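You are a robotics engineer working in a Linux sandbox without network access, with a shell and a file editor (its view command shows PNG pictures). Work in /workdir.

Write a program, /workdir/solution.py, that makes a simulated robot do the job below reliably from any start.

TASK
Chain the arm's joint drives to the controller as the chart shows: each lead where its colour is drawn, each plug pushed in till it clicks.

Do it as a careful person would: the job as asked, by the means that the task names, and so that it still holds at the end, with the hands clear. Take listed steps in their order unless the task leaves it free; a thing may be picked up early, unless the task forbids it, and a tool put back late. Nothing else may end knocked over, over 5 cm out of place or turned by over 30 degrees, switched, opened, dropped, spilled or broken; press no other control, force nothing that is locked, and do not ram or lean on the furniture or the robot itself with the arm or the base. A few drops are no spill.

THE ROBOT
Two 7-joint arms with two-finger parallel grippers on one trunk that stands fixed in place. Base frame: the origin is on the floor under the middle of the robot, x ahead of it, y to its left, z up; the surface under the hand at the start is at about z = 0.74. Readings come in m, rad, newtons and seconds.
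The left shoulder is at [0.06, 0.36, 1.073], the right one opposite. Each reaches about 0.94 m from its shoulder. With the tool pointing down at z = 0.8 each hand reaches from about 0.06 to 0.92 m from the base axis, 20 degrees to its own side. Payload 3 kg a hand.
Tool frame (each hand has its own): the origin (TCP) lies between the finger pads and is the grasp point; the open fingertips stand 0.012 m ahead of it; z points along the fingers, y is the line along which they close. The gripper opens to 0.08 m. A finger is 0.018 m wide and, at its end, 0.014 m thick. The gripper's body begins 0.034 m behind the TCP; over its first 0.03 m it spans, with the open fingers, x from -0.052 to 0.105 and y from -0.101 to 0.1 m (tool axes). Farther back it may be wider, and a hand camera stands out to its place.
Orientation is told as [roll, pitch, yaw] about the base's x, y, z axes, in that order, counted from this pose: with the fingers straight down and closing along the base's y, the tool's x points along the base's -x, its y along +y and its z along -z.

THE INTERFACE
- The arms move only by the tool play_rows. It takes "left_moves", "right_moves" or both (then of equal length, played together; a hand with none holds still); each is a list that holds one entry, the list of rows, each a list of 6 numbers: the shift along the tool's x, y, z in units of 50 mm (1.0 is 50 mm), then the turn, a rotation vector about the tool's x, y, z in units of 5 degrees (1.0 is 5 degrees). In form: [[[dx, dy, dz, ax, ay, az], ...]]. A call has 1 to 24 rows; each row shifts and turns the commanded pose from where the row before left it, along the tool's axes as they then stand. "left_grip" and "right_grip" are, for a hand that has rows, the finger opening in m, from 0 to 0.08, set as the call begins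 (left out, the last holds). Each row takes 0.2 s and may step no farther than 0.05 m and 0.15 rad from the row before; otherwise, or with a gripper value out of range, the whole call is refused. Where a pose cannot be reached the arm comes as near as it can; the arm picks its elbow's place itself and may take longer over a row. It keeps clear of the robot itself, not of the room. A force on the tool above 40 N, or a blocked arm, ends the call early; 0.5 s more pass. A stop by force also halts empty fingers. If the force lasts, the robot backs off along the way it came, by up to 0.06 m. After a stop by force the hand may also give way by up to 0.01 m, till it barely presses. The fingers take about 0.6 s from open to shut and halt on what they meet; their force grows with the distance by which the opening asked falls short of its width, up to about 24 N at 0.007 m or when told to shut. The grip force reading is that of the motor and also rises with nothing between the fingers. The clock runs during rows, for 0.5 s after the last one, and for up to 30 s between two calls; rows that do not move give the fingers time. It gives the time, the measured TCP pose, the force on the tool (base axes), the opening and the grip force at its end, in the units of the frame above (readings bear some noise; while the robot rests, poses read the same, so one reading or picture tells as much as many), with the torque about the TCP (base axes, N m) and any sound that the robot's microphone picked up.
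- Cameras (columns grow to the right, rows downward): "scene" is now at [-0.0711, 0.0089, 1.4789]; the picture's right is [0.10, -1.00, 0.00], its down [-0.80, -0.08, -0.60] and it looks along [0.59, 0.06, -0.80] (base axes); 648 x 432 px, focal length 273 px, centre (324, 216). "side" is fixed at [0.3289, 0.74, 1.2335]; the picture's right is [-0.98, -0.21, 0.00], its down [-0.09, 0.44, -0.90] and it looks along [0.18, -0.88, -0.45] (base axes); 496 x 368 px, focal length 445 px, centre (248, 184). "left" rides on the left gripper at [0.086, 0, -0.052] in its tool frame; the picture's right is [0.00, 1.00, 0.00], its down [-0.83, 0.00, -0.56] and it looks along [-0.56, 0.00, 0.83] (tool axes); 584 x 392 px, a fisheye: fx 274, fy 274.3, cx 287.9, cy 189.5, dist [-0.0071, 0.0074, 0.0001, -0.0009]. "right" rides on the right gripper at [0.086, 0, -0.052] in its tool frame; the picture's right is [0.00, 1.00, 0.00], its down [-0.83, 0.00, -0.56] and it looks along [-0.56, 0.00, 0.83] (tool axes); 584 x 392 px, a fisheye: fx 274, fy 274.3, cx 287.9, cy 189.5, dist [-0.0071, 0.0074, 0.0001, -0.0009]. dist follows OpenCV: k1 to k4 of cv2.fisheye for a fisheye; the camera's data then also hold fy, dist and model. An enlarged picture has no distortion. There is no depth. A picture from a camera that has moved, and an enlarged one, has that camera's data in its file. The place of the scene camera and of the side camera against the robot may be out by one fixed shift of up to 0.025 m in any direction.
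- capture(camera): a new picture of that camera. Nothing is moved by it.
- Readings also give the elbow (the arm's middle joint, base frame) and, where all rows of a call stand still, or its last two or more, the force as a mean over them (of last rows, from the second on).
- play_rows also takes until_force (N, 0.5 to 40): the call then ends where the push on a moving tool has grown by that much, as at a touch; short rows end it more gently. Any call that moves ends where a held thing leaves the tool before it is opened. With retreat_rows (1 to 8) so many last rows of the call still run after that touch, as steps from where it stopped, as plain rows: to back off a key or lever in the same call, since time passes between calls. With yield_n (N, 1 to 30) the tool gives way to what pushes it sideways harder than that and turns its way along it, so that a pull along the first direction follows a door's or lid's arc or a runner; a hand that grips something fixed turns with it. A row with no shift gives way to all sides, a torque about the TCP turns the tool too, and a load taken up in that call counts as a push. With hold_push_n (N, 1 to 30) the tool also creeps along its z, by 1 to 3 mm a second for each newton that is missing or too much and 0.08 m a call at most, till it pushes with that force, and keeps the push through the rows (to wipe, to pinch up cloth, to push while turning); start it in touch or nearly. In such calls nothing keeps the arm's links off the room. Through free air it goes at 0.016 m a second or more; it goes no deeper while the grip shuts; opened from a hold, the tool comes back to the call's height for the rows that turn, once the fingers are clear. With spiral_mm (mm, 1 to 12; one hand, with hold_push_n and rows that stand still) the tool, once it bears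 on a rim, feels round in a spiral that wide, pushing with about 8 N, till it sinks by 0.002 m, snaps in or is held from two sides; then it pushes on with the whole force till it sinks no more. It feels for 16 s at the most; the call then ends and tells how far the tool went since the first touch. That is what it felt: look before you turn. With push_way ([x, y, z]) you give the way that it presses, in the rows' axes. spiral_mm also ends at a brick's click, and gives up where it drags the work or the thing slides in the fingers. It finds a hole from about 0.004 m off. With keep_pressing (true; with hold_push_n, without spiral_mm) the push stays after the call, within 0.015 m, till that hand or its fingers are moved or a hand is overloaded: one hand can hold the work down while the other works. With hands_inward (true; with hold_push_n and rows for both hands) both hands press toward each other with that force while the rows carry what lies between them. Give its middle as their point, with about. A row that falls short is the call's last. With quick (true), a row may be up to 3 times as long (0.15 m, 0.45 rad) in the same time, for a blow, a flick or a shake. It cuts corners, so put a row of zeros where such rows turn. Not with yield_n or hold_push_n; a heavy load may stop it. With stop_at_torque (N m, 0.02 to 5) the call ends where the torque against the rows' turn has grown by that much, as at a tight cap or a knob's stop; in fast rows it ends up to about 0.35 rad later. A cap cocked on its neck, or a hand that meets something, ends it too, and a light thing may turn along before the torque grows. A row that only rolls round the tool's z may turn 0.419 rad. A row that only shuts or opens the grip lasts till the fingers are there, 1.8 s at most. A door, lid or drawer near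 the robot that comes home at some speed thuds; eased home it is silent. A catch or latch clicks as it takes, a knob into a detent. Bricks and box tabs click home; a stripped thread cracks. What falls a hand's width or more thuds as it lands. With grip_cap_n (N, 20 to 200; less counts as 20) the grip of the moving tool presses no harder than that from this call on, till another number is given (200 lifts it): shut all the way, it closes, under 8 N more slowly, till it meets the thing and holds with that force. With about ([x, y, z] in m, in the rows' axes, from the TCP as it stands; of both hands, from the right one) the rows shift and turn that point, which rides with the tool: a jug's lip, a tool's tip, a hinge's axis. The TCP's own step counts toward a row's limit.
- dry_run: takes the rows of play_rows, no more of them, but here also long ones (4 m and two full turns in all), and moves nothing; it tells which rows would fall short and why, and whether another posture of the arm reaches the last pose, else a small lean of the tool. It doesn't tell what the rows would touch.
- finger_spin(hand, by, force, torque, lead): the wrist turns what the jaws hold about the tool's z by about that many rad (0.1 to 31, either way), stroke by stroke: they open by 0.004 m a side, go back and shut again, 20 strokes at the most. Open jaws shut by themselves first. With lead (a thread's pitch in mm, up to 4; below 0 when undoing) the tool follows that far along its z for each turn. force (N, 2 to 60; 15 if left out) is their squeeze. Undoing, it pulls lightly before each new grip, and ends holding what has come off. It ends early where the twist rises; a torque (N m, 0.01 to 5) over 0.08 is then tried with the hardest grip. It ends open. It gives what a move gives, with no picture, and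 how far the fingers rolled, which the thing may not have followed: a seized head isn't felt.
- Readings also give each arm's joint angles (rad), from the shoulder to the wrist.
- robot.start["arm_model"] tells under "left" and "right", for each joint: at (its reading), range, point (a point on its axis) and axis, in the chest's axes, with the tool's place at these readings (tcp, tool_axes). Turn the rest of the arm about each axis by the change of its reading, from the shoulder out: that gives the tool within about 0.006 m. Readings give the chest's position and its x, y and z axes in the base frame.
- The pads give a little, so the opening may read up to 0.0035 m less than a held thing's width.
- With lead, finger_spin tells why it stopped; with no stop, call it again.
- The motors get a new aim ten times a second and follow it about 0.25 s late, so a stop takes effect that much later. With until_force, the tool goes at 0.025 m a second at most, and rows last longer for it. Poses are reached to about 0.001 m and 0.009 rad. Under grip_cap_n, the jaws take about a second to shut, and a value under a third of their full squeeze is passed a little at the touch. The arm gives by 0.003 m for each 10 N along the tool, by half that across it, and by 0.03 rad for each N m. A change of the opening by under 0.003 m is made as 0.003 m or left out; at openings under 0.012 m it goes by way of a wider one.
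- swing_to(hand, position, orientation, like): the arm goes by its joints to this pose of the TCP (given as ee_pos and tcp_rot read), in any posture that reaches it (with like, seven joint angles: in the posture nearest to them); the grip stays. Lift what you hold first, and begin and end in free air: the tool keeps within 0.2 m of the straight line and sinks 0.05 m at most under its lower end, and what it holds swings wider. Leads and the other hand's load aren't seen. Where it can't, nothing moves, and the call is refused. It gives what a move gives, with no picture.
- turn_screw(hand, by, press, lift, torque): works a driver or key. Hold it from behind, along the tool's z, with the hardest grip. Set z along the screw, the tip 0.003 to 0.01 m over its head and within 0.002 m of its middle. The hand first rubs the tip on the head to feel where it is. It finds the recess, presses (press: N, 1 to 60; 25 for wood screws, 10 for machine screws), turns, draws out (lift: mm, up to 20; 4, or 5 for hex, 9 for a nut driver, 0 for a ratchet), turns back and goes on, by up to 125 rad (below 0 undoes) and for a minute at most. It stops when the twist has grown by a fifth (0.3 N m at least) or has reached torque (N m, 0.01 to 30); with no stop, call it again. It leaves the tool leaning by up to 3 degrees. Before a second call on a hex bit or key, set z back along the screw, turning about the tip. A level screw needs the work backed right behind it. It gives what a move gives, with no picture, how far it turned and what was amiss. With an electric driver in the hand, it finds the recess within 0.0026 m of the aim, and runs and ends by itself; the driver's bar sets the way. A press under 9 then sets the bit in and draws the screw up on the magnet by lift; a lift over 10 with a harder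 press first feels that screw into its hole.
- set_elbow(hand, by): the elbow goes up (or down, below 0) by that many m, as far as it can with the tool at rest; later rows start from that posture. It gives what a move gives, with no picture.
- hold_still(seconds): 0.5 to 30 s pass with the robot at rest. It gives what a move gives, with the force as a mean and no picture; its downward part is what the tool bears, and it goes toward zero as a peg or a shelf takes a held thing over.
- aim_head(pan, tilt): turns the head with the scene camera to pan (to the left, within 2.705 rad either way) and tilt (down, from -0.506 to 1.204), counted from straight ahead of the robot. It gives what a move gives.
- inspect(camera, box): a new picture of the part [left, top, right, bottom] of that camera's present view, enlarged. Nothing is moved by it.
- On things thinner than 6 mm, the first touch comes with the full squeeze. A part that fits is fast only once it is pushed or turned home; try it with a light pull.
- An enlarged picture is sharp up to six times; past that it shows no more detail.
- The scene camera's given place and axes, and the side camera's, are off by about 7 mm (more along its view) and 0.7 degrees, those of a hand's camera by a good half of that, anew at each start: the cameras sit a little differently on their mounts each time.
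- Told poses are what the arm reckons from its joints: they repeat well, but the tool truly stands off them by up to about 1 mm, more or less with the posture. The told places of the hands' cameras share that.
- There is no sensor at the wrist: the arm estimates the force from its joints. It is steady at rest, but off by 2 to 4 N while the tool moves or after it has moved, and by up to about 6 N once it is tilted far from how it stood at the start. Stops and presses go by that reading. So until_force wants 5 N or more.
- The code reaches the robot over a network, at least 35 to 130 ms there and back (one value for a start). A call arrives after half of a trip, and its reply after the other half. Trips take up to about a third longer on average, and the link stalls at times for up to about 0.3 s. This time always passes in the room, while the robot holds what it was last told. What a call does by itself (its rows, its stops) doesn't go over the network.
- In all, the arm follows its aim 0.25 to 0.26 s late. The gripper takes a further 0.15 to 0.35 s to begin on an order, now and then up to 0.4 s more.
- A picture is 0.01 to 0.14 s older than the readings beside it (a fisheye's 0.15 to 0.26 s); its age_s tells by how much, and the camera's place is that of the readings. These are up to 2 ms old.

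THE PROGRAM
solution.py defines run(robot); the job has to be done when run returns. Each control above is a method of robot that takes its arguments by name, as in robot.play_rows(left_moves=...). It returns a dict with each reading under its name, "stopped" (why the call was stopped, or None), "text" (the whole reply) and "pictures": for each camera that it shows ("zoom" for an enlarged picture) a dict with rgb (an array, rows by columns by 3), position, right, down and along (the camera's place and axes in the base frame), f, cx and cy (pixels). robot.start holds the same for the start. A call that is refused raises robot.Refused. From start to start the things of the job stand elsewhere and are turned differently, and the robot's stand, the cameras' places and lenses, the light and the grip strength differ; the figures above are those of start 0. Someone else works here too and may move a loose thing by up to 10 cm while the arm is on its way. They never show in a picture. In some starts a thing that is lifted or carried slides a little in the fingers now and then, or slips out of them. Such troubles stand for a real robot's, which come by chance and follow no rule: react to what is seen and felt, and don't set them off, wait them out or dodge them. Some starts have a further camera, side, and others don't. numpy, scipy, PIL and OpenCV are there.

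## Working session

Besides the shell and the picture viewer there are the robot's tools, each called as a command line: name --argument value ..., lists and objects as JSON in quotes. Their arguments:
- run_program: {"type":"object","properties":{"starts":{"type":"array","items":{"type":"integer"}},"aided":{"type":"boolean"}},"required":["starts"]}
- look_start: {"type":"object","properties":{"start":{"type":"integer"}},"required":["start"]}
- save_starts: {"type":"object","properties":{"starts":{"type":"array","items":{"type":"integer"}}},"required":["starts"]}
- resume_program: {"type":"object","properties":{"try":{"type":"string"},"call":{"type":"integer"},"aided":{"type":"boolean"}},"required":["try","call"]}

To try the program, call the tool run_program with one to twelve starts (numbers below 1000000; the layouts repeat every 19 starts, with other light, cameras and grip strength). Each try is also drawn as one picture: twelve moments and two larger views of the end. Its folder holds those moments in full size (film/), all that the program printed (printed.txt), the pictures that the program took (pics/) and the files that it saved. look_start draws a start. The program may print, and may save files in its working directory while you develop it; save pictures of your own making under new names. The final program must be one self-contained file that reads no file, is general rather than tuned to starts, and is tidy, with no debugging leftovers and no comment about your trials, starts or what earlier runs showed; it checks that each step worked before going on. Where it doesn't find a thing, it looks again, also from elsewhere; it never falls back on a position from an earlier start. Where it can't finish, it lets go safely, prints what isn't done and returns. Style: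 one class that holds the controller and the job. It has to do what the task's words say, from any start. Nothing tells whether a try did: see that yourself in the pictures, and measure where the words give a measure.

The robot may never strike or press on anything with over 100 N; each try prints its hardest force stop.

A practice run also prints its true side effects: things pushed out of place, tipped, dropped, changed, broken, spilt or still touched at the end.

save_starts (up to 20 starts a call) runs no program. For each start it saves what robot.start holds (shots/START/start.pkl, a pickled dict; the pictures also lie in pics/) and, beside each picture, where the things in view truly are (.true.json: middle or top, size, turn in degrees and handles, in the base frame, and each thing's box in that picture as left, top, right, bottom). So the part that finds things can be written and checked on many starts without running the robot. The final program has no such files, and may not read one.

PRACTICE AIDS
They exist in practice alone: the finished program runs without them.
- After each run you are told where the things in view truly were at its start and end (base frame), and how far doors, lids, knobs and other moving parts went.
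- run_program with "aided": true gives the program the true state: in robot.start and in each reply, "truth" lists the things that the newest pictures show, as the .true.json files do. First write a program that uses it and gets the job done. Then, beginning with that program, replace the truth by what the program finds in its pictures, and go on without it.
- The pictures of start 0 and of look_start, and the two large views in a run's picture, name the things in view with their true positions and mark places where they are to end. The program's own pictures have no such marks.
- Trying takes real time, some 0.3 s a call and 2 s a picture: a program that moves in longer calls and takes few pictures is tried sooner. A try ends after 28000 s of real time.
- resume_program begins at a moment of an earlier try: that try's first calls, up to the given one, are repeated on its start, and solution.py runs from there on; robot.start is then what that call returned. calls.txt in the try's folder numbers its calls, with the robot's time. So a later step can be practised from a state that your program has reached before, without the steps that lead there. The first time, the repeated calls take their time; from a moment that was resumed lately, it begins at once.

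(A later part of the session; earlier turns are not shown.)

```bash
cd /workdir; ls runs/010_start0; cat runs/010_start0/notes.txt | cut -c1-260 | head -150
```

```text
calls.txt
film
film.png
log.pkl
notes.txt
pics
printed.txt
solution.py
move left [0.33 0.58 1.08] err [-0.7  0.4 -0.2] [-0.06  0.    0.  ] F [1.1, -1.3, -0.3] w 0.0802 t 3.3 real 1.6
move right [ 0.33 -0.58  1.08] err [ 0.3  0.1 -0.4] [ 0.17 -0.11  0.11] F [1.6, 0.4, -0.1] w 0.0802 t 5.7 real 1.3
pick 541,-75,747 y-11 t90 h15|524,-158,747 y-11 t90 h15|478,220,747 y-30 t90 h15|436,147,747 y-30 t90 h15|497,-242,747 y-5 t90 h15|490,-326,747 y-5 t90 h15|551,153,747 y-1 t90 h15|550,69,747 y0 t90 h15
move left [0.4667 0.2265 0.9065] err [-0.2 -0.5  0.3] [-0.19  0.13 -0.04] F [-0.4, 2.1, 0.1] w 0.0338 t 9.8 real 1.6
move left [0.4667 0.2265 0.7765] err [ 0.5 -0.1 -0.3] [ 0.35 -0.19  0.01] F [1.6, 0.6, -0.2] w 0.0338 t 11.2 real 0.8
move left [0.4667 0.2265 0.7565] err [0.2 0.3 0.2] [-0.11 -0.19  0.09] F [0.9, 1.4, 2.3] w 0.0338 t 12.5 real 0.8
move left [0.4667 0.2265 0.7565] err [0.4 0.3 0.2] [-0.15  0.3   0.07] F [-0.6, 0.2, 1.1] w 0.0163 t 13.8 real 1.3
grip 0.0163 [0.328, 0.414, 0.03, 2.62, 0.248, 0.028, -0.415] [0.2509, 0.2917, 1.3288]
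move left [0.4667 0.2265 0.7965] err [ 0.2  0.  -0.2] [ 0.06  0.1  -0.11] F [0.4, 0.7, -2.9] w 0.0163 t 15.0 real 1.9
move left [0.5  0.42 0.8 ] err [-0.2 -0.8  0.3] [ 0.06  0.02 -0.22] F [1.1, 0.2, -0.5] w 0.0163 t 18.3 real 6.0
move left [0.5    0.42   0.7575] err [-0.3  0.1 -0.2] [-0.   -0.11  0.  ] F [0.2, 0.1, -0.5] w 0.0163 t 19.9 real 2.8
move left [0.4997 0.4201 0.7573] err [-0.1  0.2 -0.2] [0. 0. 0.] F [0.8, 0.5, -0.3] w 0.0342 t 20.9 real 1.1
move left [0.5  0.42 0.9 ] err [0.1 1.4 0.1] [0.11 0.11 0.01] F [-0.8, -0.1, -1.6] w 0.0342 t 22.2 real 0.8
move left [0.33 0.58 1.08] err [ 0.1 -1.5 -0.9] [ 0.   -0.17  0.11] F [1.8, -0.6, -0.9] w 0.0342 t 25.2 real 1.4
shifted 541,-75,747 y-11 t90 h15|524,-158,747 y-11 t90 h15|513,420,747 y1 t90 h15|444,240,747 y-52 t90 h15|497,-242,747 y-5 t90 h15|490,-326,747 y-5 t90 h15|551,153,747 y0 t90 h15|550,69,747 y0 t90 h15
zoom shifted scene [200, 150, 480, 310] (432, 648, 3) 632.4 287.0 183.6 real 0.5
pick 541,-75,747 y-11 t90 h15|524,-158,747 y-11 t90 h15|513,420,747 y1 t90 h15|444,240,747 y-52 t90 h15|497,-242,747 y-5 t90 h15|490,-326,747 y-5 t90 h15|551,153,747 y0 t90 h15|550,69,747 y0 t90 h15
move left [0.436  0.2502 0.9065] err [ 0.  -0.   1.5] [-0.17 -0.13  0.32] F [2.1, 0.9, -0.3] w 0.0342 t 28.7 real 1.8
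move left [0.436  0.2502 0.7765] err [ 0.  -0.2  0.1] [-0.31  0.05 -0.33] F [-0.2, 0.5, 0.6] w 0.0342 t 30.1 real 0.7
move left [0.436  0.2502 0.7565] err [-0.1  0.3  0.2] [0.4  0.17 0.21] F [-0.4, 0.7, 0.0] w 0.0342 t 31.6 real 0.8
move left [0.436  0.2502 0.7565] err [-0.2  0.4  0.2] [-0.13  0.19 -0.33] F [0.9, -0.2, -0.1] w 0.0163 t 32.9 real 1.1
grip 0.0163 [0.435, 0.384, 0.007, 2.651, 0.927, 0.051, -1.396] [0.2371, 0.2772, 1.3351]
move left [0.436  0.2502 0.7965] err [-0.6  0.1 -0.7] [0.   0.   0.11] F [0.3, 1.0, -3.0] w 0.0163 t 34.1 real 1.8
move left [0.5   0.335 0.8  ] err [-0.1  0.5  0.8] [-0.23 -0.33 -0.02] F [0.3, -2.8, -1.4] w 0.0163 t 36.2 real 3.9
move left [0.5    0.335  0.7575] err [ 0.  -1.  -0.2] [0.17 0.12 0.3 ] F [0.2, 0.6, -0.1] w 0.0163 t 37.8 real 2.6
move left [0.5    0.334  0.7573] err [0.  0.  0.1] [0. 0. 0.] F [0.3, 0.6, 0.0] w 0.0342 t 39.0 real 1.3
move left [0.5   0.335 0.9  ] err [-0.3 -0.6 -0.1] [0.06 0.   0.01] F [0.1, -1.0, -1.1] w 0.0342 t 40.4 real 0.7
move left [0.33 0.58 1.08] err [1.5 0.5 0.4] [-0.11 -0.11 -0.4 ] F [-0.2, -0.4, -1.3] w 0.0342 t 43.5 real 1.5
shifted 541,-75,747 y-11 t90 h15|524,-158,747 y-11 t90 h15|513,419,747 y2 t90 h15|513,334,747 y1 t90 h15|497,-242,747 y-5 t90 h15|490,-326,747 y-5 t90 h15|551,153,747 y0 t90 h15|550,69,747 y0 t90 h15
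zoom shifted scene [200, 150, 480, 310] (432, 648, 3) 632.4 287.0 183.6 real 0.5
pick 541,-75,747 y-11 t90 h15|524,-158,747 y-11 t90 h15|513,419,747 y2 t90 h15|513,334,747 y1 t90 h15|497,-242,747 y-5 t90 h15|490,-326,747 y-5 t90 h15|551,153,747 y0 t90 h15|550,69,747 y0 t90 h15
move left [ 0.5282 -0.0725  0.9065] err [ 2.   2.  -2.4] [0.09 0.49 0.57] F [-0.4, 1.3, -0.8] w 0.0342 t 47.9 real 1.9
move left [ 0.5282 -0.0725  0.7765] err [0.5 0.3 1. ] [-0.04 -0.47 -0.49] F [-0.3, -1.0, 0.3] w 0.0342 t 50.0 real 0.9
move left [ 0.5282 -0.0725  0.7565] err [0.4 0.  0.3] [-0.   -0.01  0.11] F [-0.1, -0.4, -0.8] w 0.0342 t 51.6 real 0.9
move left [ 0.5282 -0.0725  0.7565] err [0.5 0.1 0.4] [-0.   -0.01  0.11] F [0.1, -0.3, -0.7] w 0.0163 t 52.9 real 0.9
grip 0.0163 [1.115, 0.784, -0.401, 2.033, -0.463, 0.005, 1.147] [0.2111, 0.126, 1.243]
move left [ 0.5282 -0.0725  0.7965] err [-0.5 -0.7 -0.5] [0. 0. 0.] F [-0.2, -1.8, -2.8] w 0.0163 t 54.0 real 1.7
move left [ 0.4907 -0.0225  0.89  ] err [ 0.4  0.4 -0.1] [ 0.1  -0.01 -0.24] F [-0.7, -2.1, -1.8] w 0.0163 t 56.2 real 3.5
move left [0.4907 0.2373 0.89  ] err [-0.3 -0.2 -0.2] [-0.   -0.01 -0.11] F [-0.1, -1.6, -2.1] w 0.0163 t 60.4 real 7.5
there 503,237,881 y0 t90 h15|438,37,751 y-80 t88 h23|513,419,747 y2 t90 h15|513,334,747 y1 t90 h15|497,-242,747 y-5 t90 h15|490,-326,747 y-5 t90 h15|551,153,747 y-2 t90 h15|550,69,747 y-4 t90 h15
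move left [0.5517 0.2373 0.793 ] err [ 0.  -0.8  0.5] [0.   0.11 0.11] F [-0.8, 1.1, -0.4] w 0.0163 t 62.8 real 3.5
move left [0.5677 0.2373 0.783 ] err [-0.3 -0.1 -0.7] [0. 0. 0.] F [-0.5, -1.3, -1.2] w 0.0163 t 63.7 real 1.6
insert snap [0.5837, 0.2376, 0.7833] [-8.41, -0.36, -0.45] [0.0076, -0.0003, 0.0006] stopped in row 6 (left hand): it sank and bears again, or is held from two sides; the commanded pose is now the measured one 67.8
move left [0.5837 0.2376 0.7833] err [0. 0. 0.] [0. 0. 0.] F [-1.3, 0.0, -2.0] w 0.0304 t 68.9 real 1.1
move left [0.5637 0.2376 0.9033] err [-0.4  0.6 -0.2] [ 0.05 -0.   -0.09] F [-0.4, -0.2, -1.9] w 0.0304 t 70.4 real 0.7
move left [0.33 0.58 1.08] err [-0.2 -1.2 -1.4] [-0.17 -0.52 -0.23] F [0.3, -0.5, -1.5] w 0.0304 t 73.4 real 1.5
done 596,238,774 y0 t90 h16|438,37,751 y-80 t87 h23|513,419,747 y2 t90 h15|513,334,747 y1 t90 h15|497,-242,747 y-5 t90 h15|490,-326,747 y-5 t90 h15|551,153,747 y-2 t90 h15|550,69,747 y-4 t90 h15
zoom done scene [200, 150, 480, 310] (432, 648, 3) 632.4 287.0 183.6 real 0.5
pick 596,238,774 y0 t90 h16|438,37,751 y-80 t87 h23|513,419,747 y2 t90 h15|513,334,747 y1 t90 h15|497,-242,747 y-5 t90 h15|490,-326,747 y-5 t90 h15|551,153,747 y-2 t90 h15|550,69,747 y-4 t90 h15
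move left [0.4357 0.0498 0.9065] err [ 2.3  2.8 -0.4] [-0.18  0.6   0.29] F [1.6, -1.8, -1.8] w 0.0342 t 77.9 real 2.1
move left [0.4357 0.0498 0.7765] err [ 0.8 -1.1 -0.4] [0.31 0.16 0.37] F [0.2, -1.0, -1.1] w 0.0342 t 80.0 real 1.0
move left [0.4357 0.0498 0.7565] err [-0.3 -0.7  0. ] [-0.15 -0.23  0.  ] F [0.8, -1.2, 1.8] w 0.0342 t 81.7 real 2.3
move left [0.4357 0.0498 0.7565] err [0.6 0.4 0.1] [-0.15 -0.23  0.  ] F [0.3, -1.7, 1.0] w 0.0163 t 83.0 real 1.7
grip 0.0163 [1.328, 0.59, -0.579, 2.349, 1.85, 0.543, -2.276] [0.16, 0.1439, 1.2971]
move left [0.4357 0.0498 0.7965] err [-0.  -0.   0.2] [0. 0. 0.] F [1.6, -1.0, -2.4] w 0.0163 t 84.2 real 1.9
move left [0.4357 0.0998 0.82  ] err [-0.6  0.1  0.1] [ 0.26  0.22 -0.16] F [0.5, -1.1, -1.3] w 0.0163 t 87.0 real 5.1
move left [0.4907 0.1363 0.82  ] err [ 0.9 -0.4 -0.2] [-0.15  0.22 -0.3 ] F [-0.5, -0.1, -1.4] w 0.0163 t 88.5 real 2.7
there 596,238,774 y0 t90 h16|504,136,811 y1 t88 h16|513,419,747 y2 t90 h15|513,334,747 y1 t90 h15|497,-242,747 y-5 t90 h15|490,-326,747 y-5 t90 h15|551,153,747 y-2 t90 h15|549,69,747 y-5 t90 h15
move left [0.5517 0.1363 0.793 ] err [0.4 0.9 0.4] [ 0.05 -0.    0.02] F [-0.1, -0.5, -1.9] w 0.0163 t 90.2 real 2.3
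move left [0.5677 0.1363 0.783 ] err [ 0.2 -0.2 -0.1] [-0.    0.    0.11] F [-2.2, 0.4, -0.6] w 0.0163 t 91.1 real 1.3
insert snap [0.5833, 0.1364, 0.7836] [-10.37, -0.15, -0.61] [0.0082, 0.0002, 0.0005] stopped in row 6 (left hand): it sank and bears again, or is held from two sides; the commanded pose is now the measured one 95.2
move left [0.5833 0.1364 0.7836] err [0.1 0.1 0.1] [0. 0. 0.] F [-1.5, 0.5, -1.4] w 0.0304 t 96.4 real 0.9
move left [0.5634 0.1365 0.9037] err [-0.5  0.2  0.1] [ 0.   -0.11 -0.17] F [-0.2, -0.5, -2.4] w 0.0304 t 97.7 real 0.6
move left [0.33 0.58 1.08] err [ 153.1 -293.6 -118.4] [  0.   -16.96   0.  ] F [1.0, -1.1, -0.1] w 0.0304 t 99.4 real 0.8
done 596,238,774 y0 t90 h16|596,137,775 y0 t88 h17|513,419,747 y2 t90 h15|513,334,747 y1 t90 h15|497,-242,747 y-5 t90 h15|490,-326,747 y-5 t90 h15|551,153,747 y-2 t90 h15|549,69,747 y-5 t90 h15
zoom done scene [200, 150, 480, 310] (432, 648, 3) 632.4 287.0 183.6 real 0.5
pick 596,238,774 y0 t90 h16|596,137,775 y0 t88 h17|513,419,747 y2 t90 h15|513,334,747 y1 t90 h15|497,-242,747 y-5 t90 h15|490,-326,747 y-5 t90 h15|551,153,747 y-2 t90 h15|549,69,747 y-5 t90 h15
move right [ 0.484  -0.2409  0.9065] err [-0.   0.2  0. ] [-0.22 -0.11 -0.2 ] F [2.0, 0.7, 1.2] w 0.0338 t 102.8 real 1.3
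move right [ 0.484  -0.2409  0.7765] err [-0.  -0.3 -0.9] [ 0.36 -0.04  0.19] F [1.6, 1.3, 0.4] w 0.0338 t 104.4 real 0.7
move right [ 0.484  -0.2409  0.7565] err [0.1 1.2 0.6] [-0.16 -0.06  0.11] F [2.0, 0.2, 0.5] w 0.0338 t 105.8 real 0.6
move right [ 0.484  -0.2409  0.7565] err [0.2 0.1 0.1] [-0.21  0.01  0.09] F [1.7, 0.2, 0.7] w 0.0163 t 107.1 real 1.0
grip 0.0163 [-1.993, -0.78, 2.286, 2.658, -0.555, -0.562, 1.199] [0.2239, -0.1469, 1.2589]
move right [ 0.484  -0.2409  0.7965] err [-0.5 -0.4  0.3] [ 0.14  0.39 -0.24] F [1.3, 1.4, -1.3] w 0.0163 t 108.2 real 1.5
move right [ 0.484  -0.1909  0.89  ] err [ 0.3 -1.  -0.1] [-0.   -0.3  -0.23] F [1.2, 0.7, -0.4] w 0.0163 t 110.4 real 3.3
move right [ 0.4907 -0.0527  0.89  ] err [-0.2  0.  -0.1] [0.36 0.22 0.06] F [2.1, 0.6, 0.0] w 0.0163 t 113.0 real 3.7
there 596,238,774 y0 t90 h16|596,137,775 y0 t88 h17|513,419,747 y2 t90 h15|513,334,747 y1 t90 h15|503,-52,881 y0 t90 h15|444,-207,750 y-63 t90 h19|551,153,747 y-2 t90 h15|549,69,747 y-5 t90 h15
move right [ 0.5517 -0.0527  0.793 ] err [-0.3  0.1  0.1] [ 0.1  -0.    0.05] F [0.8, 0.7, -0.4] w 0.0163 t 115.2 real 3.3
move right [ 0.5677 -0.0527  0.783 ] err [-0.4 -0.2  0.3] [ 0.   -0.    0.11] F [0.2, 1.5, -0.1] w 0.0163 t 116.2 real 1.5
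insert snap [0.5834, -0.0521, 0.7834] [-7.88, 2.08, 0.77] [0.0077, 0.0003, 0.0004] stopped in row 6 (right hand): it sank and bears again, or is held from two sides; the commanded pose is now the measured one 120.5
move right [ 0.5834 -0.0521  0.7834] err [ 0.   0.  -0.1] [0. 0. 0.] F [1.6, 1.6, -0.2] w 0.0304 t 121.7 real 1.0
move right [ 0.5634 -0.0521  0.9033] err [ 0.2  0.2 -0.8] [0. 0. 0.] F [0.8, 1.2, -0.5] w 0.0304 t 123.1 real 0.6
move right [ 0.33 -0.58  1.08] err [0.2 0.2 1.3] [ 0.11 -0.23  0.17] F [-0.2, 0.5, -0.3] w 0.0304 t 127.0 real 1.6
done 596,238,774 y0 t90 h16|596,137,775 y0 t88 h17|513,419,747 y2 t90 h15|513,334,747 y1 t90 h15|596,-52,774 y0 t90 h16|461,-202,747 y-66 t90 h15|551,153,747 y-2 t90 h15|549,69,747 y-5 t90 h15
zoom done scene [200, 150, 480, 310] (432, 648, 3) 632.4 287.0 183.6 real 0.6
pick 596,238,774 y0 t90 h16|596,137,775 y0 t88 h17|513,419,747 y2 t90 h15|513,334,747 y1 t90 h15|596,-52,774 y0 t90 h16|461,-202,747 y-66 t90 h15|551,153,747 y-2 t90 h15|549,69,747 y-5 t90 h15
move right [ 0.4557 -0.1901  0.9065] err [ -7.3 -30.2  11.3] [1.08 2.29 4.77] F [0.4, 0.2, 1.0] w 0.0342 t 130.6 real 1.6
move right [ 0.4557 -0.1901  0.7765] err [ -6.  -28.  131.2] [1.07 2.81 4.73] F [0.8, 0.6, 1.1] w 0.0342 t 131.4 real 0.4
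move right [ 0.4557 -0.1901  0.7565] err [ -2.2 -23.3 125.2] [1.65 4.3  4.67] F [0.1, 0.1, 0.3] w 0.0342 t 134.1 real 0.6
move right [ 0.4557 -0.1901  0.7565] err [ 0.3 -1.6 13.4] [ 0.21  0.77 -0.07] F [1.4, 0.1, 1.0] w 0.0099 t 136.3 real 1.5
grip 0.0099 [-1.754, -0.567, 2.356, 2.546, -0.133, 0.3, 1.943] [0.157, -0.1549, 1.3081]
move right [ 0.4557 -0.1901  0.7965] err [ 0.2 -0.9 -1.5] [0.1  0.05 0.  ] F [0.1, 0.7, 1.2] w 0.0 t 137.3 real 0.9
move right [ 0.4557 -0.1536  0.82  ] err [-0.1 -0.3  1. ] [ 0.   -0.3   0.29] F [1.2, 1.1, -0.3] w 0.0 t 139.6 real 1.1
move right [ 0.4907 -0.1536  0.82  ] err [ 0.6 -0.4  0.4] [-0.1   0.27  0.06] F [1.1, 0.9, -0.1] w 0.0 t 140.8 real 0.5
there 596,238,774 y0 t90 h16|596,137,775 y0 t88 h17|513,419,747 y2 t90 h15|513,334,747 y1 t90 h15|596,-52,774 y0 t90 h16|459,-204,747 y-68 t90 h15|551,153,747 y-2 t90 h15|549,69,747 y-5 t90 h15
move right [ 0.5517 -0.1536  0.793 ] err [ 0.7  0.  -1. ] [ 0.1   0.   -0.06] F [-0.1, 0.0, -0.6] w 0.0 t 142.4 real 0.7
move right [ 0.5677 -0.1536  0.783 ] err [-1.1  0.3  0. ] [-0.1  -0.   -0.05] F [0.5, 2.3, 0.1] w 0.0 t 143.5 real 0.5
insert None [0.5961, -0.1495, 0.7816] [-5.87, 2.58, -0.02] [0.0059, 0.0038, -0.001] stopped in row 6 (right hand): it sank and bears again, or is held from two sides; the commanded pose is now the measured one 154.5
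move right [ 0.5961 -0.1495  0.7816] err [ 0.   0.  -0.8] [ 0.05 -0.11  0.03] F [1.1, 0.2, 0.1] w 0.03 t 155.7 real 0.7
move right [ 0.5761 -0.1495  0.9008] err [ 0.8 -0.5  0.5] [-0.    0.11  0.11] F [2.1, 1.0, -0.5] w 0.03 t 157.0 real 0.6
move right [ 0.33 -0.58  1.08] err [-1.4  1.7 -0.7] [ 0.29 -0.4   0.  ] F [0.7, 0.7, -0.9] w 0.03 t 160.4 real 1.5
done 596,238,774 y0 t90 h16|596,137,775 y0 t88 h17|513,419,747 y2 t90 h15|513,334,747 y1 t90 h15|596,-52,774 y0 t90 h16|459,-204,747 y-68 t90 h15|551,153,747 y-2 t90 h15|549,69,747 y-5 t90 h15
zoom done scene [200, 150, 480, 310] (432, 648, 3) 632.4 287.0 183.6 real 0.5
pick 596,238,774 y0 t90 h16|596,137,775 y0 t88 h17|513,419,747 y2 t90 h15|513,334,747 y1 t90 h15|596,-52,774 y0 t90 h16|459,-204,747 y-68 t90 h15|551,153,747 y-2 t90 h15|549,69,747 y-5 t90 h15
move right [0.536  0.0701 0.9065] err [-0.1 -2.9 -3.9] [-0.46  0.72 -0.23] F [1.4, 0.8, 0.7] w 0.0338 t 164.8 real 2.0
move right [0.536  0.0701 0.7765] err [ 1.7  1.3 -0.5] [ 0.12 -0.43  0.03] F [0.8, 1.5, -0.4] w 0.0338 t 166.1 real 0.7
move right [0.536  0.0701 0.7565] err [-0.8 -0.6  0.5] [0.07 0.21 0.04] F [1.6, 1.2, -0.9] w 0.0338 t 167.5 real 0.7
move right [0.536  0.0701 0.7565] err [0.3 0.6 0.6] [0.06 0.1  0.04] F [1.2, 1.0, -0.5] w 0.0163 t 168.8 real 0.9
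grip 0.0163 [-1.854, -0.84, 2.623, 1.997, -0.073, 0.141, 1.127] [0.1782, -0.0999, 1.2309]
move right [0.536  0.0701 0.7965] err [ 0.2 -0.7 -1. ] [0.01 0.11 0.  ] F [1.9, 1.6, -1.1] w 0.0163 t 169.9 real 1.6
move right [0.4907 0.0201 0.89  ] err [-1.   0.8 -0.5] [-0.1  -0.36 -0.17] F [2.1, 1.2, -0.9] w 0.0163 t 172.1 real 3.9
move right [ 0.4907 -0.2987  0.89  ] err [1.1 0.9 1.8] [ 0.05 -0.01 -0.03] F [2.3, 2.0, 0.4] w 0.0163 t 177.1 real 8.2
there 596,238,774 y0 t90 h16|596,137,775 y0 t88 h17|513,419,747 y2 t90 h15|513,334,747 y1 t90 h15|596,-52,774 y0 t90 h16|471,-219,747 y-66 t90 h15|400,-159,751 y68 t90 h22|505,-298,882 y0 t90 h16
move right [ 0.5517 -0.2987  0.793 ] err [-0.5  0.4 -0.9] [0. 0. 0.] F [1.0, 1.1, 0.8] w 0.0163 t 179.3 real 3.1
move right [ 0.5677 -0.2987  0.783 ] err [ 0.5 -0.6  0.1] [0. 0. 0.] F [0.7, 0.6, -0.6] w 0.0163 t 180.3 real 1.4
insert snap [0.5834, -0.2981, 0.7845] [-8.74, 2.63, 0.77] [0.0084, -0.0001, 0.0008] stopped in row 6 (right hand): it sank and bears again, or is held from two sides; the commanded pose is now the measured one 184.6
move right [ 0.5834 -0.2981  0.7845] err [ 0.  -0.1 -0.1] [0. 0. 0.] F [0.9, 1.2, 0.3] w 0.03 t 185.8 real 0.9
move right [ 0.5634 -0.2982  0.9044] err [-0.2  0.1  0.2] [ 0.05  0.   -0.09] F [1.3, 1.9, -1.2] w 0.03 t 187.8 real 1.0
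move right [ 0.33 -0.58  1.08] err [ 218.6  264.3 -167.5] [  0.37 -23.6    0.45] F [0.8, 1.5, -1.4] w 0.03 t 188.6 real 0.6
done 596,238,774 y0 t90 h16|596,137,775 y0 t88 h17|513,419,747 y2 t90 h15|513,334,747 y1 t90 h15|596,-52,774 y0 t90 h16|471,-219,747 y-66 t90 h15|414,-161,747 y80 t90 h15|596,-298,774 y0 t89 h17
zoom done scene [200, 150, 480, 310] (432, 648, 3) 632.4 287.0 183.6 real 0.6
pick 596,238,774 y0 t90 h16|596,137,775 y0 t88 h17|513,419,747 y2 t90 h15|513,334,747 y1 t90 h15|596,-52,774 y0 t90 h16|471,-219,747 y-66 t90 h15|414,-161,747 y80 t90 h15|596,-298,774 y0 t89 h17
move right [ 0.4117 -0.1738  0.9065] err [ 10.8 -13.2   0.5] [-0.21  0.05 -7.23] F [0.2, 1.5, -1.4] w 0.0342 t 191.5 real 1.3
move right [ 0.4117 -0.1738  0.7765] err [-0.  -0.5  1.1] [-0.5   0.09  0.1 ] F [0.9, 1.0, -0.7] w 0.0342 t 192.9 real 0.7
move right [ 0.4117 -0.1738  0.7565] err [ 0.4  0.3 10.5] [-0.97  0.01  0.14] F [1.5, 0.3, 0.3] w 0.0342 t 194.3 real 0.7
move right [ 0.4117 -0.1738  0.7565] err [0.7 0.  1.9] [-1.53  0.49 -0.32] F [0.8, 1.3, 0.6] w 0.0163 t 195.7 real 1.4
grip 0.0163 [-2.758, -0.606, 2.852, 2.531, -1.37, -0.578, 0.143] [0.296, -0.29, 1.288]
move right [ 0.4117 -0.1738  0.7965] err [-0.6 -1.2 -2.7] [ 1.24 -0.54  0.37] F [1.4, 1.6, -1.3] w 0.0163 t 196.9 real 1.9
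move right [ 0.4117 -0.1976  0.82  ] err [-0.8  0.4  0.5] [-0.36  0.1  -0.06] F [0.6, 1.1, -0.9] w 0.0163 t 199.6 real 5.1
move right [ 0.4907 -0.1976  0.82  ] err [ 0.3 -0.4 -0.6] [ 0.21  0.22 -0.24] F [1.7, 1.4, -0.9] w 0.0163 t 201.4 real 3.3
there 596,238,774 y0 t90 h16|596,137,775 y0 t88 h17|513,419,747 y2 t90 h15|513,334,747 y1 t90 h15|596,-52,774 y0 t90 h16|471,-219,747 y-66 t90 h15|504,-198,809 y0 t91 h16|596,-298,774 y0 t89 h16
move right [ 0.5517 -0.1976  0.793 ] err [-0.3  0.8  0.7] [0. 0. 0.] F [0.1, 1.2, -0.7] w 0.0163 t 203.0 real 2.8
move right [ 0.5677 -0.1976  0.783 ] err [-0.2 -1.1 -0.2] [0. 0. 0.] F [0.4, 1.3, 0.2] w 0.0163 t 204.0 real 2.1
insert snap [0.5835, -0.197, 0.7841] [-8.57, 1.77, 1.46] [0.0118, 0.0016, 0.0012] stopped in row 6 (right hand): it sank and bears again, or is held from two sides; the commanded pose is now the measured one 208.4
move right [ 0.5835 -0.197   0.7841] err [ 0.1  0.2 -1.2] [0. 0. 0.] F [0.9, 0.6, -0.5] w 0.03 t 209.6 real 1.2
move right [ 0.5636 -0.1968  0.9029] err [-0.2 -0.3  0.1] [0. 0. 0.] F [2.2, 1.5, -0.5] w 0.03 t 211.2 real 1.0
move right [ 0.33 -0.58  1.08] err [1.3 0.1 0.6] [0.  0.  0.4] F [-0.6, 0.4, -0.6] w 0.03 t 214.5 real 1.8
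done 596,238,774 y0 t90 h16|596,137,775 y0 t88 h17|513,419,747 y2 t90 h15|513,334,747 y1 t90 h15|596,-52,774 y0 t90 h16|471,-219,747 y-66 t90 h15|596,-197,774 y0 t91 h17|596,-298,774 y0 t89 h16
zoom done scene [200, 150, 480, 310] (432, 648, 3) 632.4 287.0 183.6 real 0.5
pick 596,238,774 y0 t90 h16|596,137,775 y0 t88 h17|513,419,747 y2 t90 h15|513,334,747 y1 t90 h15|596,-52,774 y0 t90 h16|471,-219,747 y-66 t90 h15|596,-197,774 y0 t91 h17|596,-298,774 y0 t89 h16
move left [0.5    0.3338 0.9065] err [-0.2  0.2  0.4] [-0.26 -0.02 -0.21] F [1.0, -1.1, -1.4] w 0.0346 t 215.9 real 0.8
move left [0.5    0.3338 0.7765] err [0.1 0.6 0.2] [-0.    0.1   0.32] F [0.3, 0.4, -0.7] w 0.0346 t 217.7 real 1.0
move left [0.5    0.3338 0.7565] err [-0.1 -0.6  0.2] [ 0.  -0.3 -0.2] F [0.3, -1.6, -0.2] w 0.0346 t 219.2 real 0.9
move left [0.5    0.3338 0.7565] err [0.5 1.  0. ] [-0.    0.22  0.32] F [0.3, -2.0, -0.3] w 0.0163 t 220.5 real 1.3
grip 0.0163 [0.784, 0.576, -0.531, 2.368, 2.562, 0.192, -2.138] [0.254, 0.2259, 1.2991]
move left [0.5    0.3338 0.7965] err [-0.4  0.4 -0.1] [0. 0. 0.] F [-1.2, -1.8, -3.3] w 0.0163 t 221.7 real 1.8
move left [0.4907 0.2838 0.89  ] err [-0.2 -1.2 -0.1] [ 0.52  0.1  -0.15] F [1.0, 1.9, -3.5] w 0.0163 t 223.8 real 3.4
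move left [ 0.4907 -0.0087  0.89  ] err [-0.1 -0.4  1.5] [-0.36 -0.3   0.05] F [0.3, 0.9, -1.2] w 0.0163 t 228.4 real 8.5
there 596,238,774 y0 t90 h16|596,137,775 y1 t88 h17|435,147,750 y66 t90 h19|504,-10,882 y0 t90 h15|596,-52,774 y0 t90 h16|471,-219,747 y-66 t90 h15|596,-197,774 y0 t91 h17|596,-298,774 y0 t89 h16
move left [ 0.5517 -0.0087  0.793 ] err [-0.7 -1.   0.5] [-0.05 -0.   -0.03] F [-0.6, 0.0, -1.1] w 0.0163 t 230.6 real 4.1
move left [ 0.5677 -0.0087  0.783 ] err [0.2 0.5 0. ] [0. 0. 0.] F [-1.7, -0.4, -0.9] w 0.0163 t 231.6 real 1.5
```

```bash
cd /workdir; cat runs/010_start0/calls.txt | cut -c1-330 | sed -n 1,12p; echo ...; grep -n -i "stop\|short\|reach\|force" runs/010_start0/calls.txt | cut -c1-400 | head -30; cat runs/010_start0/printed.txt | cut -c1-400 | head -20
```

```text
1 3.3 s play_rows
2 5.7 s play_rows
3 6.8 s aim_head
4 6.9 s capture
5 9.8 s play_rows
6 11.2 s play_rows
7 12.5 s play_rows
8 13.8 s play_rows
9 15.0 s play_rows
10 18.3 s play_rows
11 19.9 s play_rows
12 20.9 s play_rows
...
STOP stopped in row 4 (left hand): the force on the tool changed by as much as was asked; the commanded pose now lies on the row's line, as far along as the tool got
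STOP stopped in row 4 (right hand): the force on the tool passed its limit at 213 N (the readings are from after the stop); the commanded pose is now the measured one
```

View /workdir/runs/010_start0/film.png

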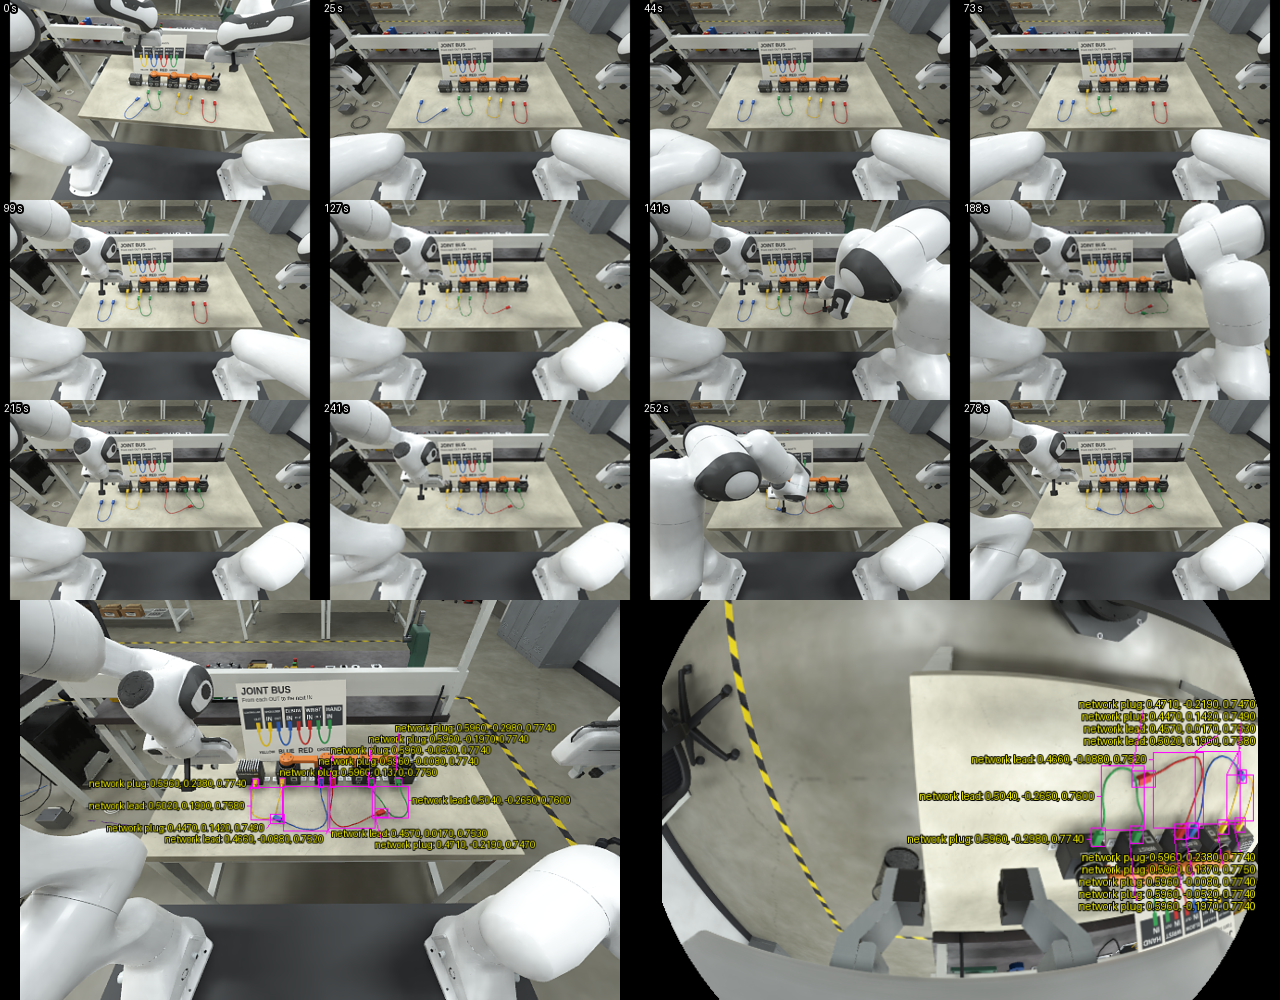

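```bash
cd /workdir; cat mont.py show.py rail0.py; cat ba0.py | head -60; python3 - <<'E'
import json,pickle,glob,numpy as np
for s in range(19):
    f=glob.glob(f'shots/{s}/**/*scene*.true.json',recursive=True)[0]
    t=json.load(open(f)); 
    if s==0: print(type(t), [ (x['name'],list(x.keys())) for x in (t if isinstance(t,list) else t['things'])][:3]); print(set(x['name'] for x in (t if isinstance(t,list) else t['things'])))
    t=t if isinstance(t,list) else t['things']
    P=[x for x in t if x['name']=='network plug']
    st=pickle.load(open(f'shots/{s}/start.pkl','rb'))
    print(s,len(P),sorted(set(round(p['centre'][2],4) for p in P)),st['left_ee_pos'],st['right_ee_pos'],st['chest position'],list(st['pictures']),round(st['pictures']['scene']['f']),st['pictures']['scene']['rgb'].shape,st['pictures']['left']['rgb'].shape,round(st['pictures']['left']['f']))
print(st.keys()); print({k:v for k,v in st['pictures']['left'].items() if k!='rgb'})
E
```

```text
import sys, pickle, numpy as np, cv2
def mont(ims, cols):
    h=max(i.shape[0] for i in ims); w=max(i.shape[1] for i in ims)
    rows=(len(ims)+cols-1)//cols
    M=np.zeros((rows*h,cols*w,3),np.uint8)
    for k,i in enumerate(ims):
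        M[k//cols*h:k//cols*h+i.shape[0],k%cols*w:k%cols*w+i.shape[1]]=i
    return M
def save(p,rgb): cv2.imwrite(p,rgb[...,::-1])
import sys
from mont import *
L=pickle.load(open(sys.argv[1]+'/log.pkl','rb'))
sel=eval('range(len(L))['+sys.argv[2]+']') if len(sys.argv)>2 else range(len(L))
I=[]
for n in sel:
    l=L[n]; im=l['pic']['rgb'].copy()
    s=480/im.shape[1]; im=cv2.resize(im,None,fx=s,fy=s,interpolation=cv2.INTER_AREA)
    cv2.putText(im,f"{n} {l['tag']}",(5,20),0,.6,(255,0,255),2); I.append(im)
save('view/m1.png',mont(I,4))
from ba0 import *
np.set_printoptions(precision=3,suppress=True,linewidth=160)
def rings(rgb):
    g=cv2.GaussianBlur(rgb.astype(np.float32).mean(2),(0,0),.8); out=[]
    for lev in 40*1.15**np.arange(11):
        cs,h=cv2.findContours((g>lev).astype(np.uint8),cv2.RETR_CCOMP,cv2.CHAIN_APPROX_NONE)
        for i,c in enumerate(cs):
            if h[0,i,3]>=0 or h[0,i,2]<0: continue
            A=cv2.contourArea(c)
            if A<150: continue
            q=cv2.approxPolyDP(c,.04*cv2.arcLength(c,True),True)
            if len(q)!=4 or cv2.contourArea(q)<.85*A: continue
            if not .12<cv2.contourArea(cs[h[0,i,2]])/A<.45: continue
            m=cv2.moments(c); u=np.array([m['m10'],m['m01']])/m['m00']
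            if all(np.linalg.norm(u-o)>4 for o in out): out.append(u)
    return out
for s in range(12):
    L=pickle.load(open(f'runs/007_start{s}/log.pkl','rb')); X=[]
    for l in L[7:9]:
        p=l['pic']
        for u in rings(p['rgb']):
            r=ray(p,u); x=p['position']+r*(.774-p['position'][2])/r[2]
            if all(np.linalg.norm(x-o)>.008 for o in X): X.append(x)
    X=np.array(sorted(X,key=lambda x:-x[1]))
    # bias from plugs: unknown; just print
    print(s,len(X),X[0,:2],X[-1,:2],np.diff(X[:,1]))
from mont import *
from lib0 import *
from scipy.optimize import least_squares
from scipy.ndimage import map_coordinates
def refine_quad(g,q,w=4):
    lines=[]
    for i in range(4):
        a,b=q[i],q[(i+1)%4]; d=(b-a)/np.linalg.norm(b-a); n=np.array([-d[1],d[0]])
        ts=np.linspace(.15,.85,15); o=np.arange(-w,w+.01,.25)
        P=a+ts[:,None]*(b-a); S=P[:,None]+o[None,:,None]*n
        v=map_coordinates(g,[S[...,1],S[...,0]],order=1)
        dv=np.abs(np.diff(v,axis=1))**2; oc=(o[1:]+o[:-1])/2
        off=(dv*oc).sum(1)/dv.sum(1)
        c=np.polyfit(ts,off,1)
        lines.append((a+n*c[1],b+n*(c[0]+c[1])))
    out=[]
    for i in range(4):
        l1=np.cross(*[np.r_[p,1] for p in lines[i-1]]); l2=np.cross(*[np.r_[p,1] for p in lines[i]])
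        x=np.cross(l1,l2); out.append(x[:2]/x[2])
    return np.array(out)
def frames(rgb):
    g=cv2.GaussianBlur(rgb.astype(np.float32).mean(2),(0,0),.8)
    m=(g>105).astype(np.uint8)
    cs,h=cv2.findContours(m,cv2.RETR_CCOMP,cv2.CHAIN_APPROX_NONE)
    out=[]
    for i,c in enumerate(cs):
        if h[0,i,3]>=0 or h[0,i,2]<0: continue
        A=cv2.contourArea(c)
        if A<600 or A>40000: continue
        q=cv2.approxPolyDP(c,.03*cv2.arcLength(c,True),True)
        if len(q)!=4 or cv2.contourArea(q)<.9*A: continue
        k=cs[h[0,i,2]]; 
        if not .12<cv2.contourArea(k)/A<.4: continue
        qi=cv2.approxPolyDP(k,.04*cv2.arcLength(k,True),True)
        if len(qi)!=4 or q.min()<2 or q.max()>581: continue
        out.append((refine_quad(g,q[:,0].astype(float)),refine_quad(g,qi[:,0].astype(float),3)))
    return out
def axes(p): return np.array([p['right'],p['down'],p['along']]).T
def ray(p,uv):
    uv=np.asarray(uv,float)
    return np.stack([(uv[...,0]-p['cx'])/p['f'],(uv[...,1]-p['cy'])/p['f'],np.ones(uv.shape[:-1])],-1)@axes(p).T
if __name__=="__main__":
    L=pickle.load(open('runs/004_start0/log.pkl','rb'))+pickle.load(open('runs/003_start0/log.pkl','rb'))
    obs=[]
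    for n,l in enumerate(L):
        if l['cam']!='right' or l['tag']!='a': continue
        p=l['pic']
        for q,qi in frames(p['rgb']):
            r=ray(p,q); X=p['position']+r*((0.635-p['position'][0])/r[:,:1])
            ri=ray(p,qi); Xi=p['position']+ri*((0.635-p['position'][0])/ri[:,:1])
            print(n,X.mean(0).round(4),np.ptp(X,axis=0).round(4),np.ptp(Xi,axis=0).round(4))
            def order(X):
                c=X.mean(0); return [int(np.argmax((X[:,1]-c[1])*a+(X[:,2]-c[2])*b)) for a,b in((-1,-1),(1,-1),(1,1),(-1,1))]
            obs.append((n,X.mean(0)[1],q[order(X)],qi[order(Xi)]))
    ys=[]
    ids=[]
    for o in obs:
        k=[i for i,y in enumerate(ys) if abs(y-o[1])<.015]
        if not k: ys.append(o[1]); k=[len(ys)-1]
        ids.append(k[0])
<class 'dict'> [('network lead', ['name', 'centre', 'corners', 'top_z', 'box']), ('network plug', ['name', 'centre', 'size', 'yaw', 'tilt', 'foot_top_z', 'box']), ('network plug', ['name', 'centre', 'size', 'yaw', 'tilt', 'foot_top_z', 'box'])]
{'wiring chart', 'network lead', 'network plug'}
0 8 [0.747] [0.5753, 0.155, 1.0707] [0.4699, -0.2542, 1.0672] [-0.0001, -0.0001, 1.0731] ['scene', 'right', 'left', 'side'] 273 (432, 648, 3) (392, 584, 3) 274
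1 8 [0.747] [0.5896, 0.2288, 1.0995] [0.5732, -0.2289, 1.0571] [-0.0001, 0.0, 1.0729] ['scene', 'right', 'left', 'side'] 265 (432, 648, 3) (392, 584, 3) 274
2 8 [0.747] [0.5849, 0.2403, 1.1296] [0.5407, -0.197, 1.1248] [-0.0001, -0.0002, 1.0731] ['scene', 'right', 'left', 'side'] 319 (432, 648, 3) (392, 584, 3) 274
3 8 [0.747] [0.4888, 0.3547, 1.0414] [0.4067, -0.0558, 1.0873] [0.0001, 0.0, 1.0729] ['scene', 'right', 'left', 'side'] 277 (432, 648, 3) (392, 584, 3) 274
4 8 [0.747] [0.6514, 0.2273, 1.084] [0.5238, -0.2938, 1.1123] [0.0, -0.0, 1.0732] ['scene', 'right', 'left', 'side'] 292 (432, 648, 3) (392, 584, 3) 274
5 8 [0.747] [0.5186, 0.1427, 1.0559] [0.6117, -0.2716, 1.1058] [0.0001, 0.0, 1.0728] ['scene', 'right', 'left', 'side'] 257 (432, 648, 3) (392, 584, 3) 274
6 8 [0.747] [0.63, 0.1548, 1.0601] [0.584, -0.2499, 1.139] [-0.0001, -0.0002, 1.0731] ['scene', 'right', 'left', 'side'] 264 (432, 648, 3) (392, 584, 3) 274
7 8 [0.747] [0.4969, 0.1364, 1.0938] [0.4386, -0.2672, 1.0517] [-0.0001, 0.0001, 1.073] ['scene', 'right', 'left', 'side'] 302 (432, 648, 3) (392, 584, 3) 274
8 8 [0.747, 0.748] [0.4084, 0.0428, 1.0524] [0.5122, -0.3379, 1.1207] [-0.0002, -0.0001, 1.0732] ['scene', 'right', 'left', 'side'] 248 (432, 648, 3) (392, 584, 3) 274
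9 8 [0.747, 0.748] [0.6304, 0.1247, 1.1446] [0.4573, -0.277, 1.1037] [-0.0001, -0.0001, 1.0731] ['scene', 'right', 'left', 'side'] 271 (432, 648, 3) (392, 584, 3) 274
10 8 [0.747] [0.505, 0.2855, 1.1397] [0.5381, -0.208, 1.0973] [-0.0001, -0.0, 1.073] ['scene', 'right', 'left', 'side'] 329 (432, 648, 3) (392, 584, 3) 274
11 8 [0.747] [0.4872, 0.2854, 1.0581] [0.6574, -0.2035, 1.0603] [-0.0001, -0.0, 1.0729] ['scene', 'right', 'left', 'side'] 266 (432, 648, 3) (392, 584, 3) 274
12 8 [0.747, 0.748] [0.5554, 0.1802, 1.0947] [0.47, -0.2903, 1.0499] [0.0002, 0.0, 1.073] ['scene', 'right', 'left', 'side'] 271 (432, 648, 3) (392, 584, 3) 274
13 8 [0.747] [0.6355, 0.2258, 1.043] [0.5649, -0.2822, 1.1299] [-0.0, -0.0001, 1.0731] ['scene', 'right', 'left', 'side'] 258 (432, 648, 3) (392, 584, 3) 274
14 8 [0.747] [0.5188, 0.3326, 1.1263] [0.5738, -0.0279, 1.1368] [0.0002, 0.0002, 1.073] ['scene', 'right', 'left', 'side'] 286 (432, 648, 3) (392, 584, 3) 274
15 8 [0.747, 0.748] [0.6234, 0.1404, 1.0669] [0.5992, -0.3005, 1.0843] [0.0, 0.0001, 1.0729] ['scene', 'right', 'left', 'side'] 278 (432, 648, 3) (392, 584, 3) 274
16 8 [0.747] [0.5165, 0.2197, 1.0935] [0.6289, -0.2413, 1.1427] [-0.0, 0.0001, 1.0731] ['scene', 'right', 'left', 'side'] 252 (432, 648, 3) (392, 584, 3) 274
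17 8 [0.747] [0.5935, 0.2151, 1.0955] [0.6085, -0.2943, 1.1457] [0.0002, 0.0001, 1.0732] ['scene', 'right', 'left', 'side'] 248 (432, 648, 3) (392, 584, 3) 274
18 8 [0.747, 0.748] [0.5414, 0.2942, 1.0921] [0.5844, -0.2375, 1.0709] [0.0, -0.0, 1.0729] ['scene', 'right', 'left', 'side'] 283 (432, 648, 3) (392, 584, 3) 274
dict_keys(['stopped', 'text', 'clock', 'left_ee_pos', 'left_tcp_rot', 'left_wrist_force', 'left_moment', 'left_grip_width', 'left_finger_force', 'left_joint angles', 'left_elbow', 'right_ee_pos', 'right_tcp_rot', 'right_wrist_force', 'right_moment', 'right_grip_width', 'right_finger_force', 'right_joint angles', 'right_elbow', 'chest position', 'chest axes', 'head pan, tilt', 'pictures', 'arm_model'])
{'position': array([0.4566, 0.2939, 1.1436]), 'right': array([-0.0012,  1.    ,  0.0015]), 'down': array([8.272e-01, 1.000e-04, 5.620e-01]), 'along': array([ 0.562 ,  0.0019, -0.8272]), 'f': 274.0, 'cx': 287.9, 'cy': 189.5, 'fy': 274.3, 'dist': array([-0.0071,  0.0074,  0.0001, -0.0009]), 'model': 'fisheye', 'age_s': 0.204}
```

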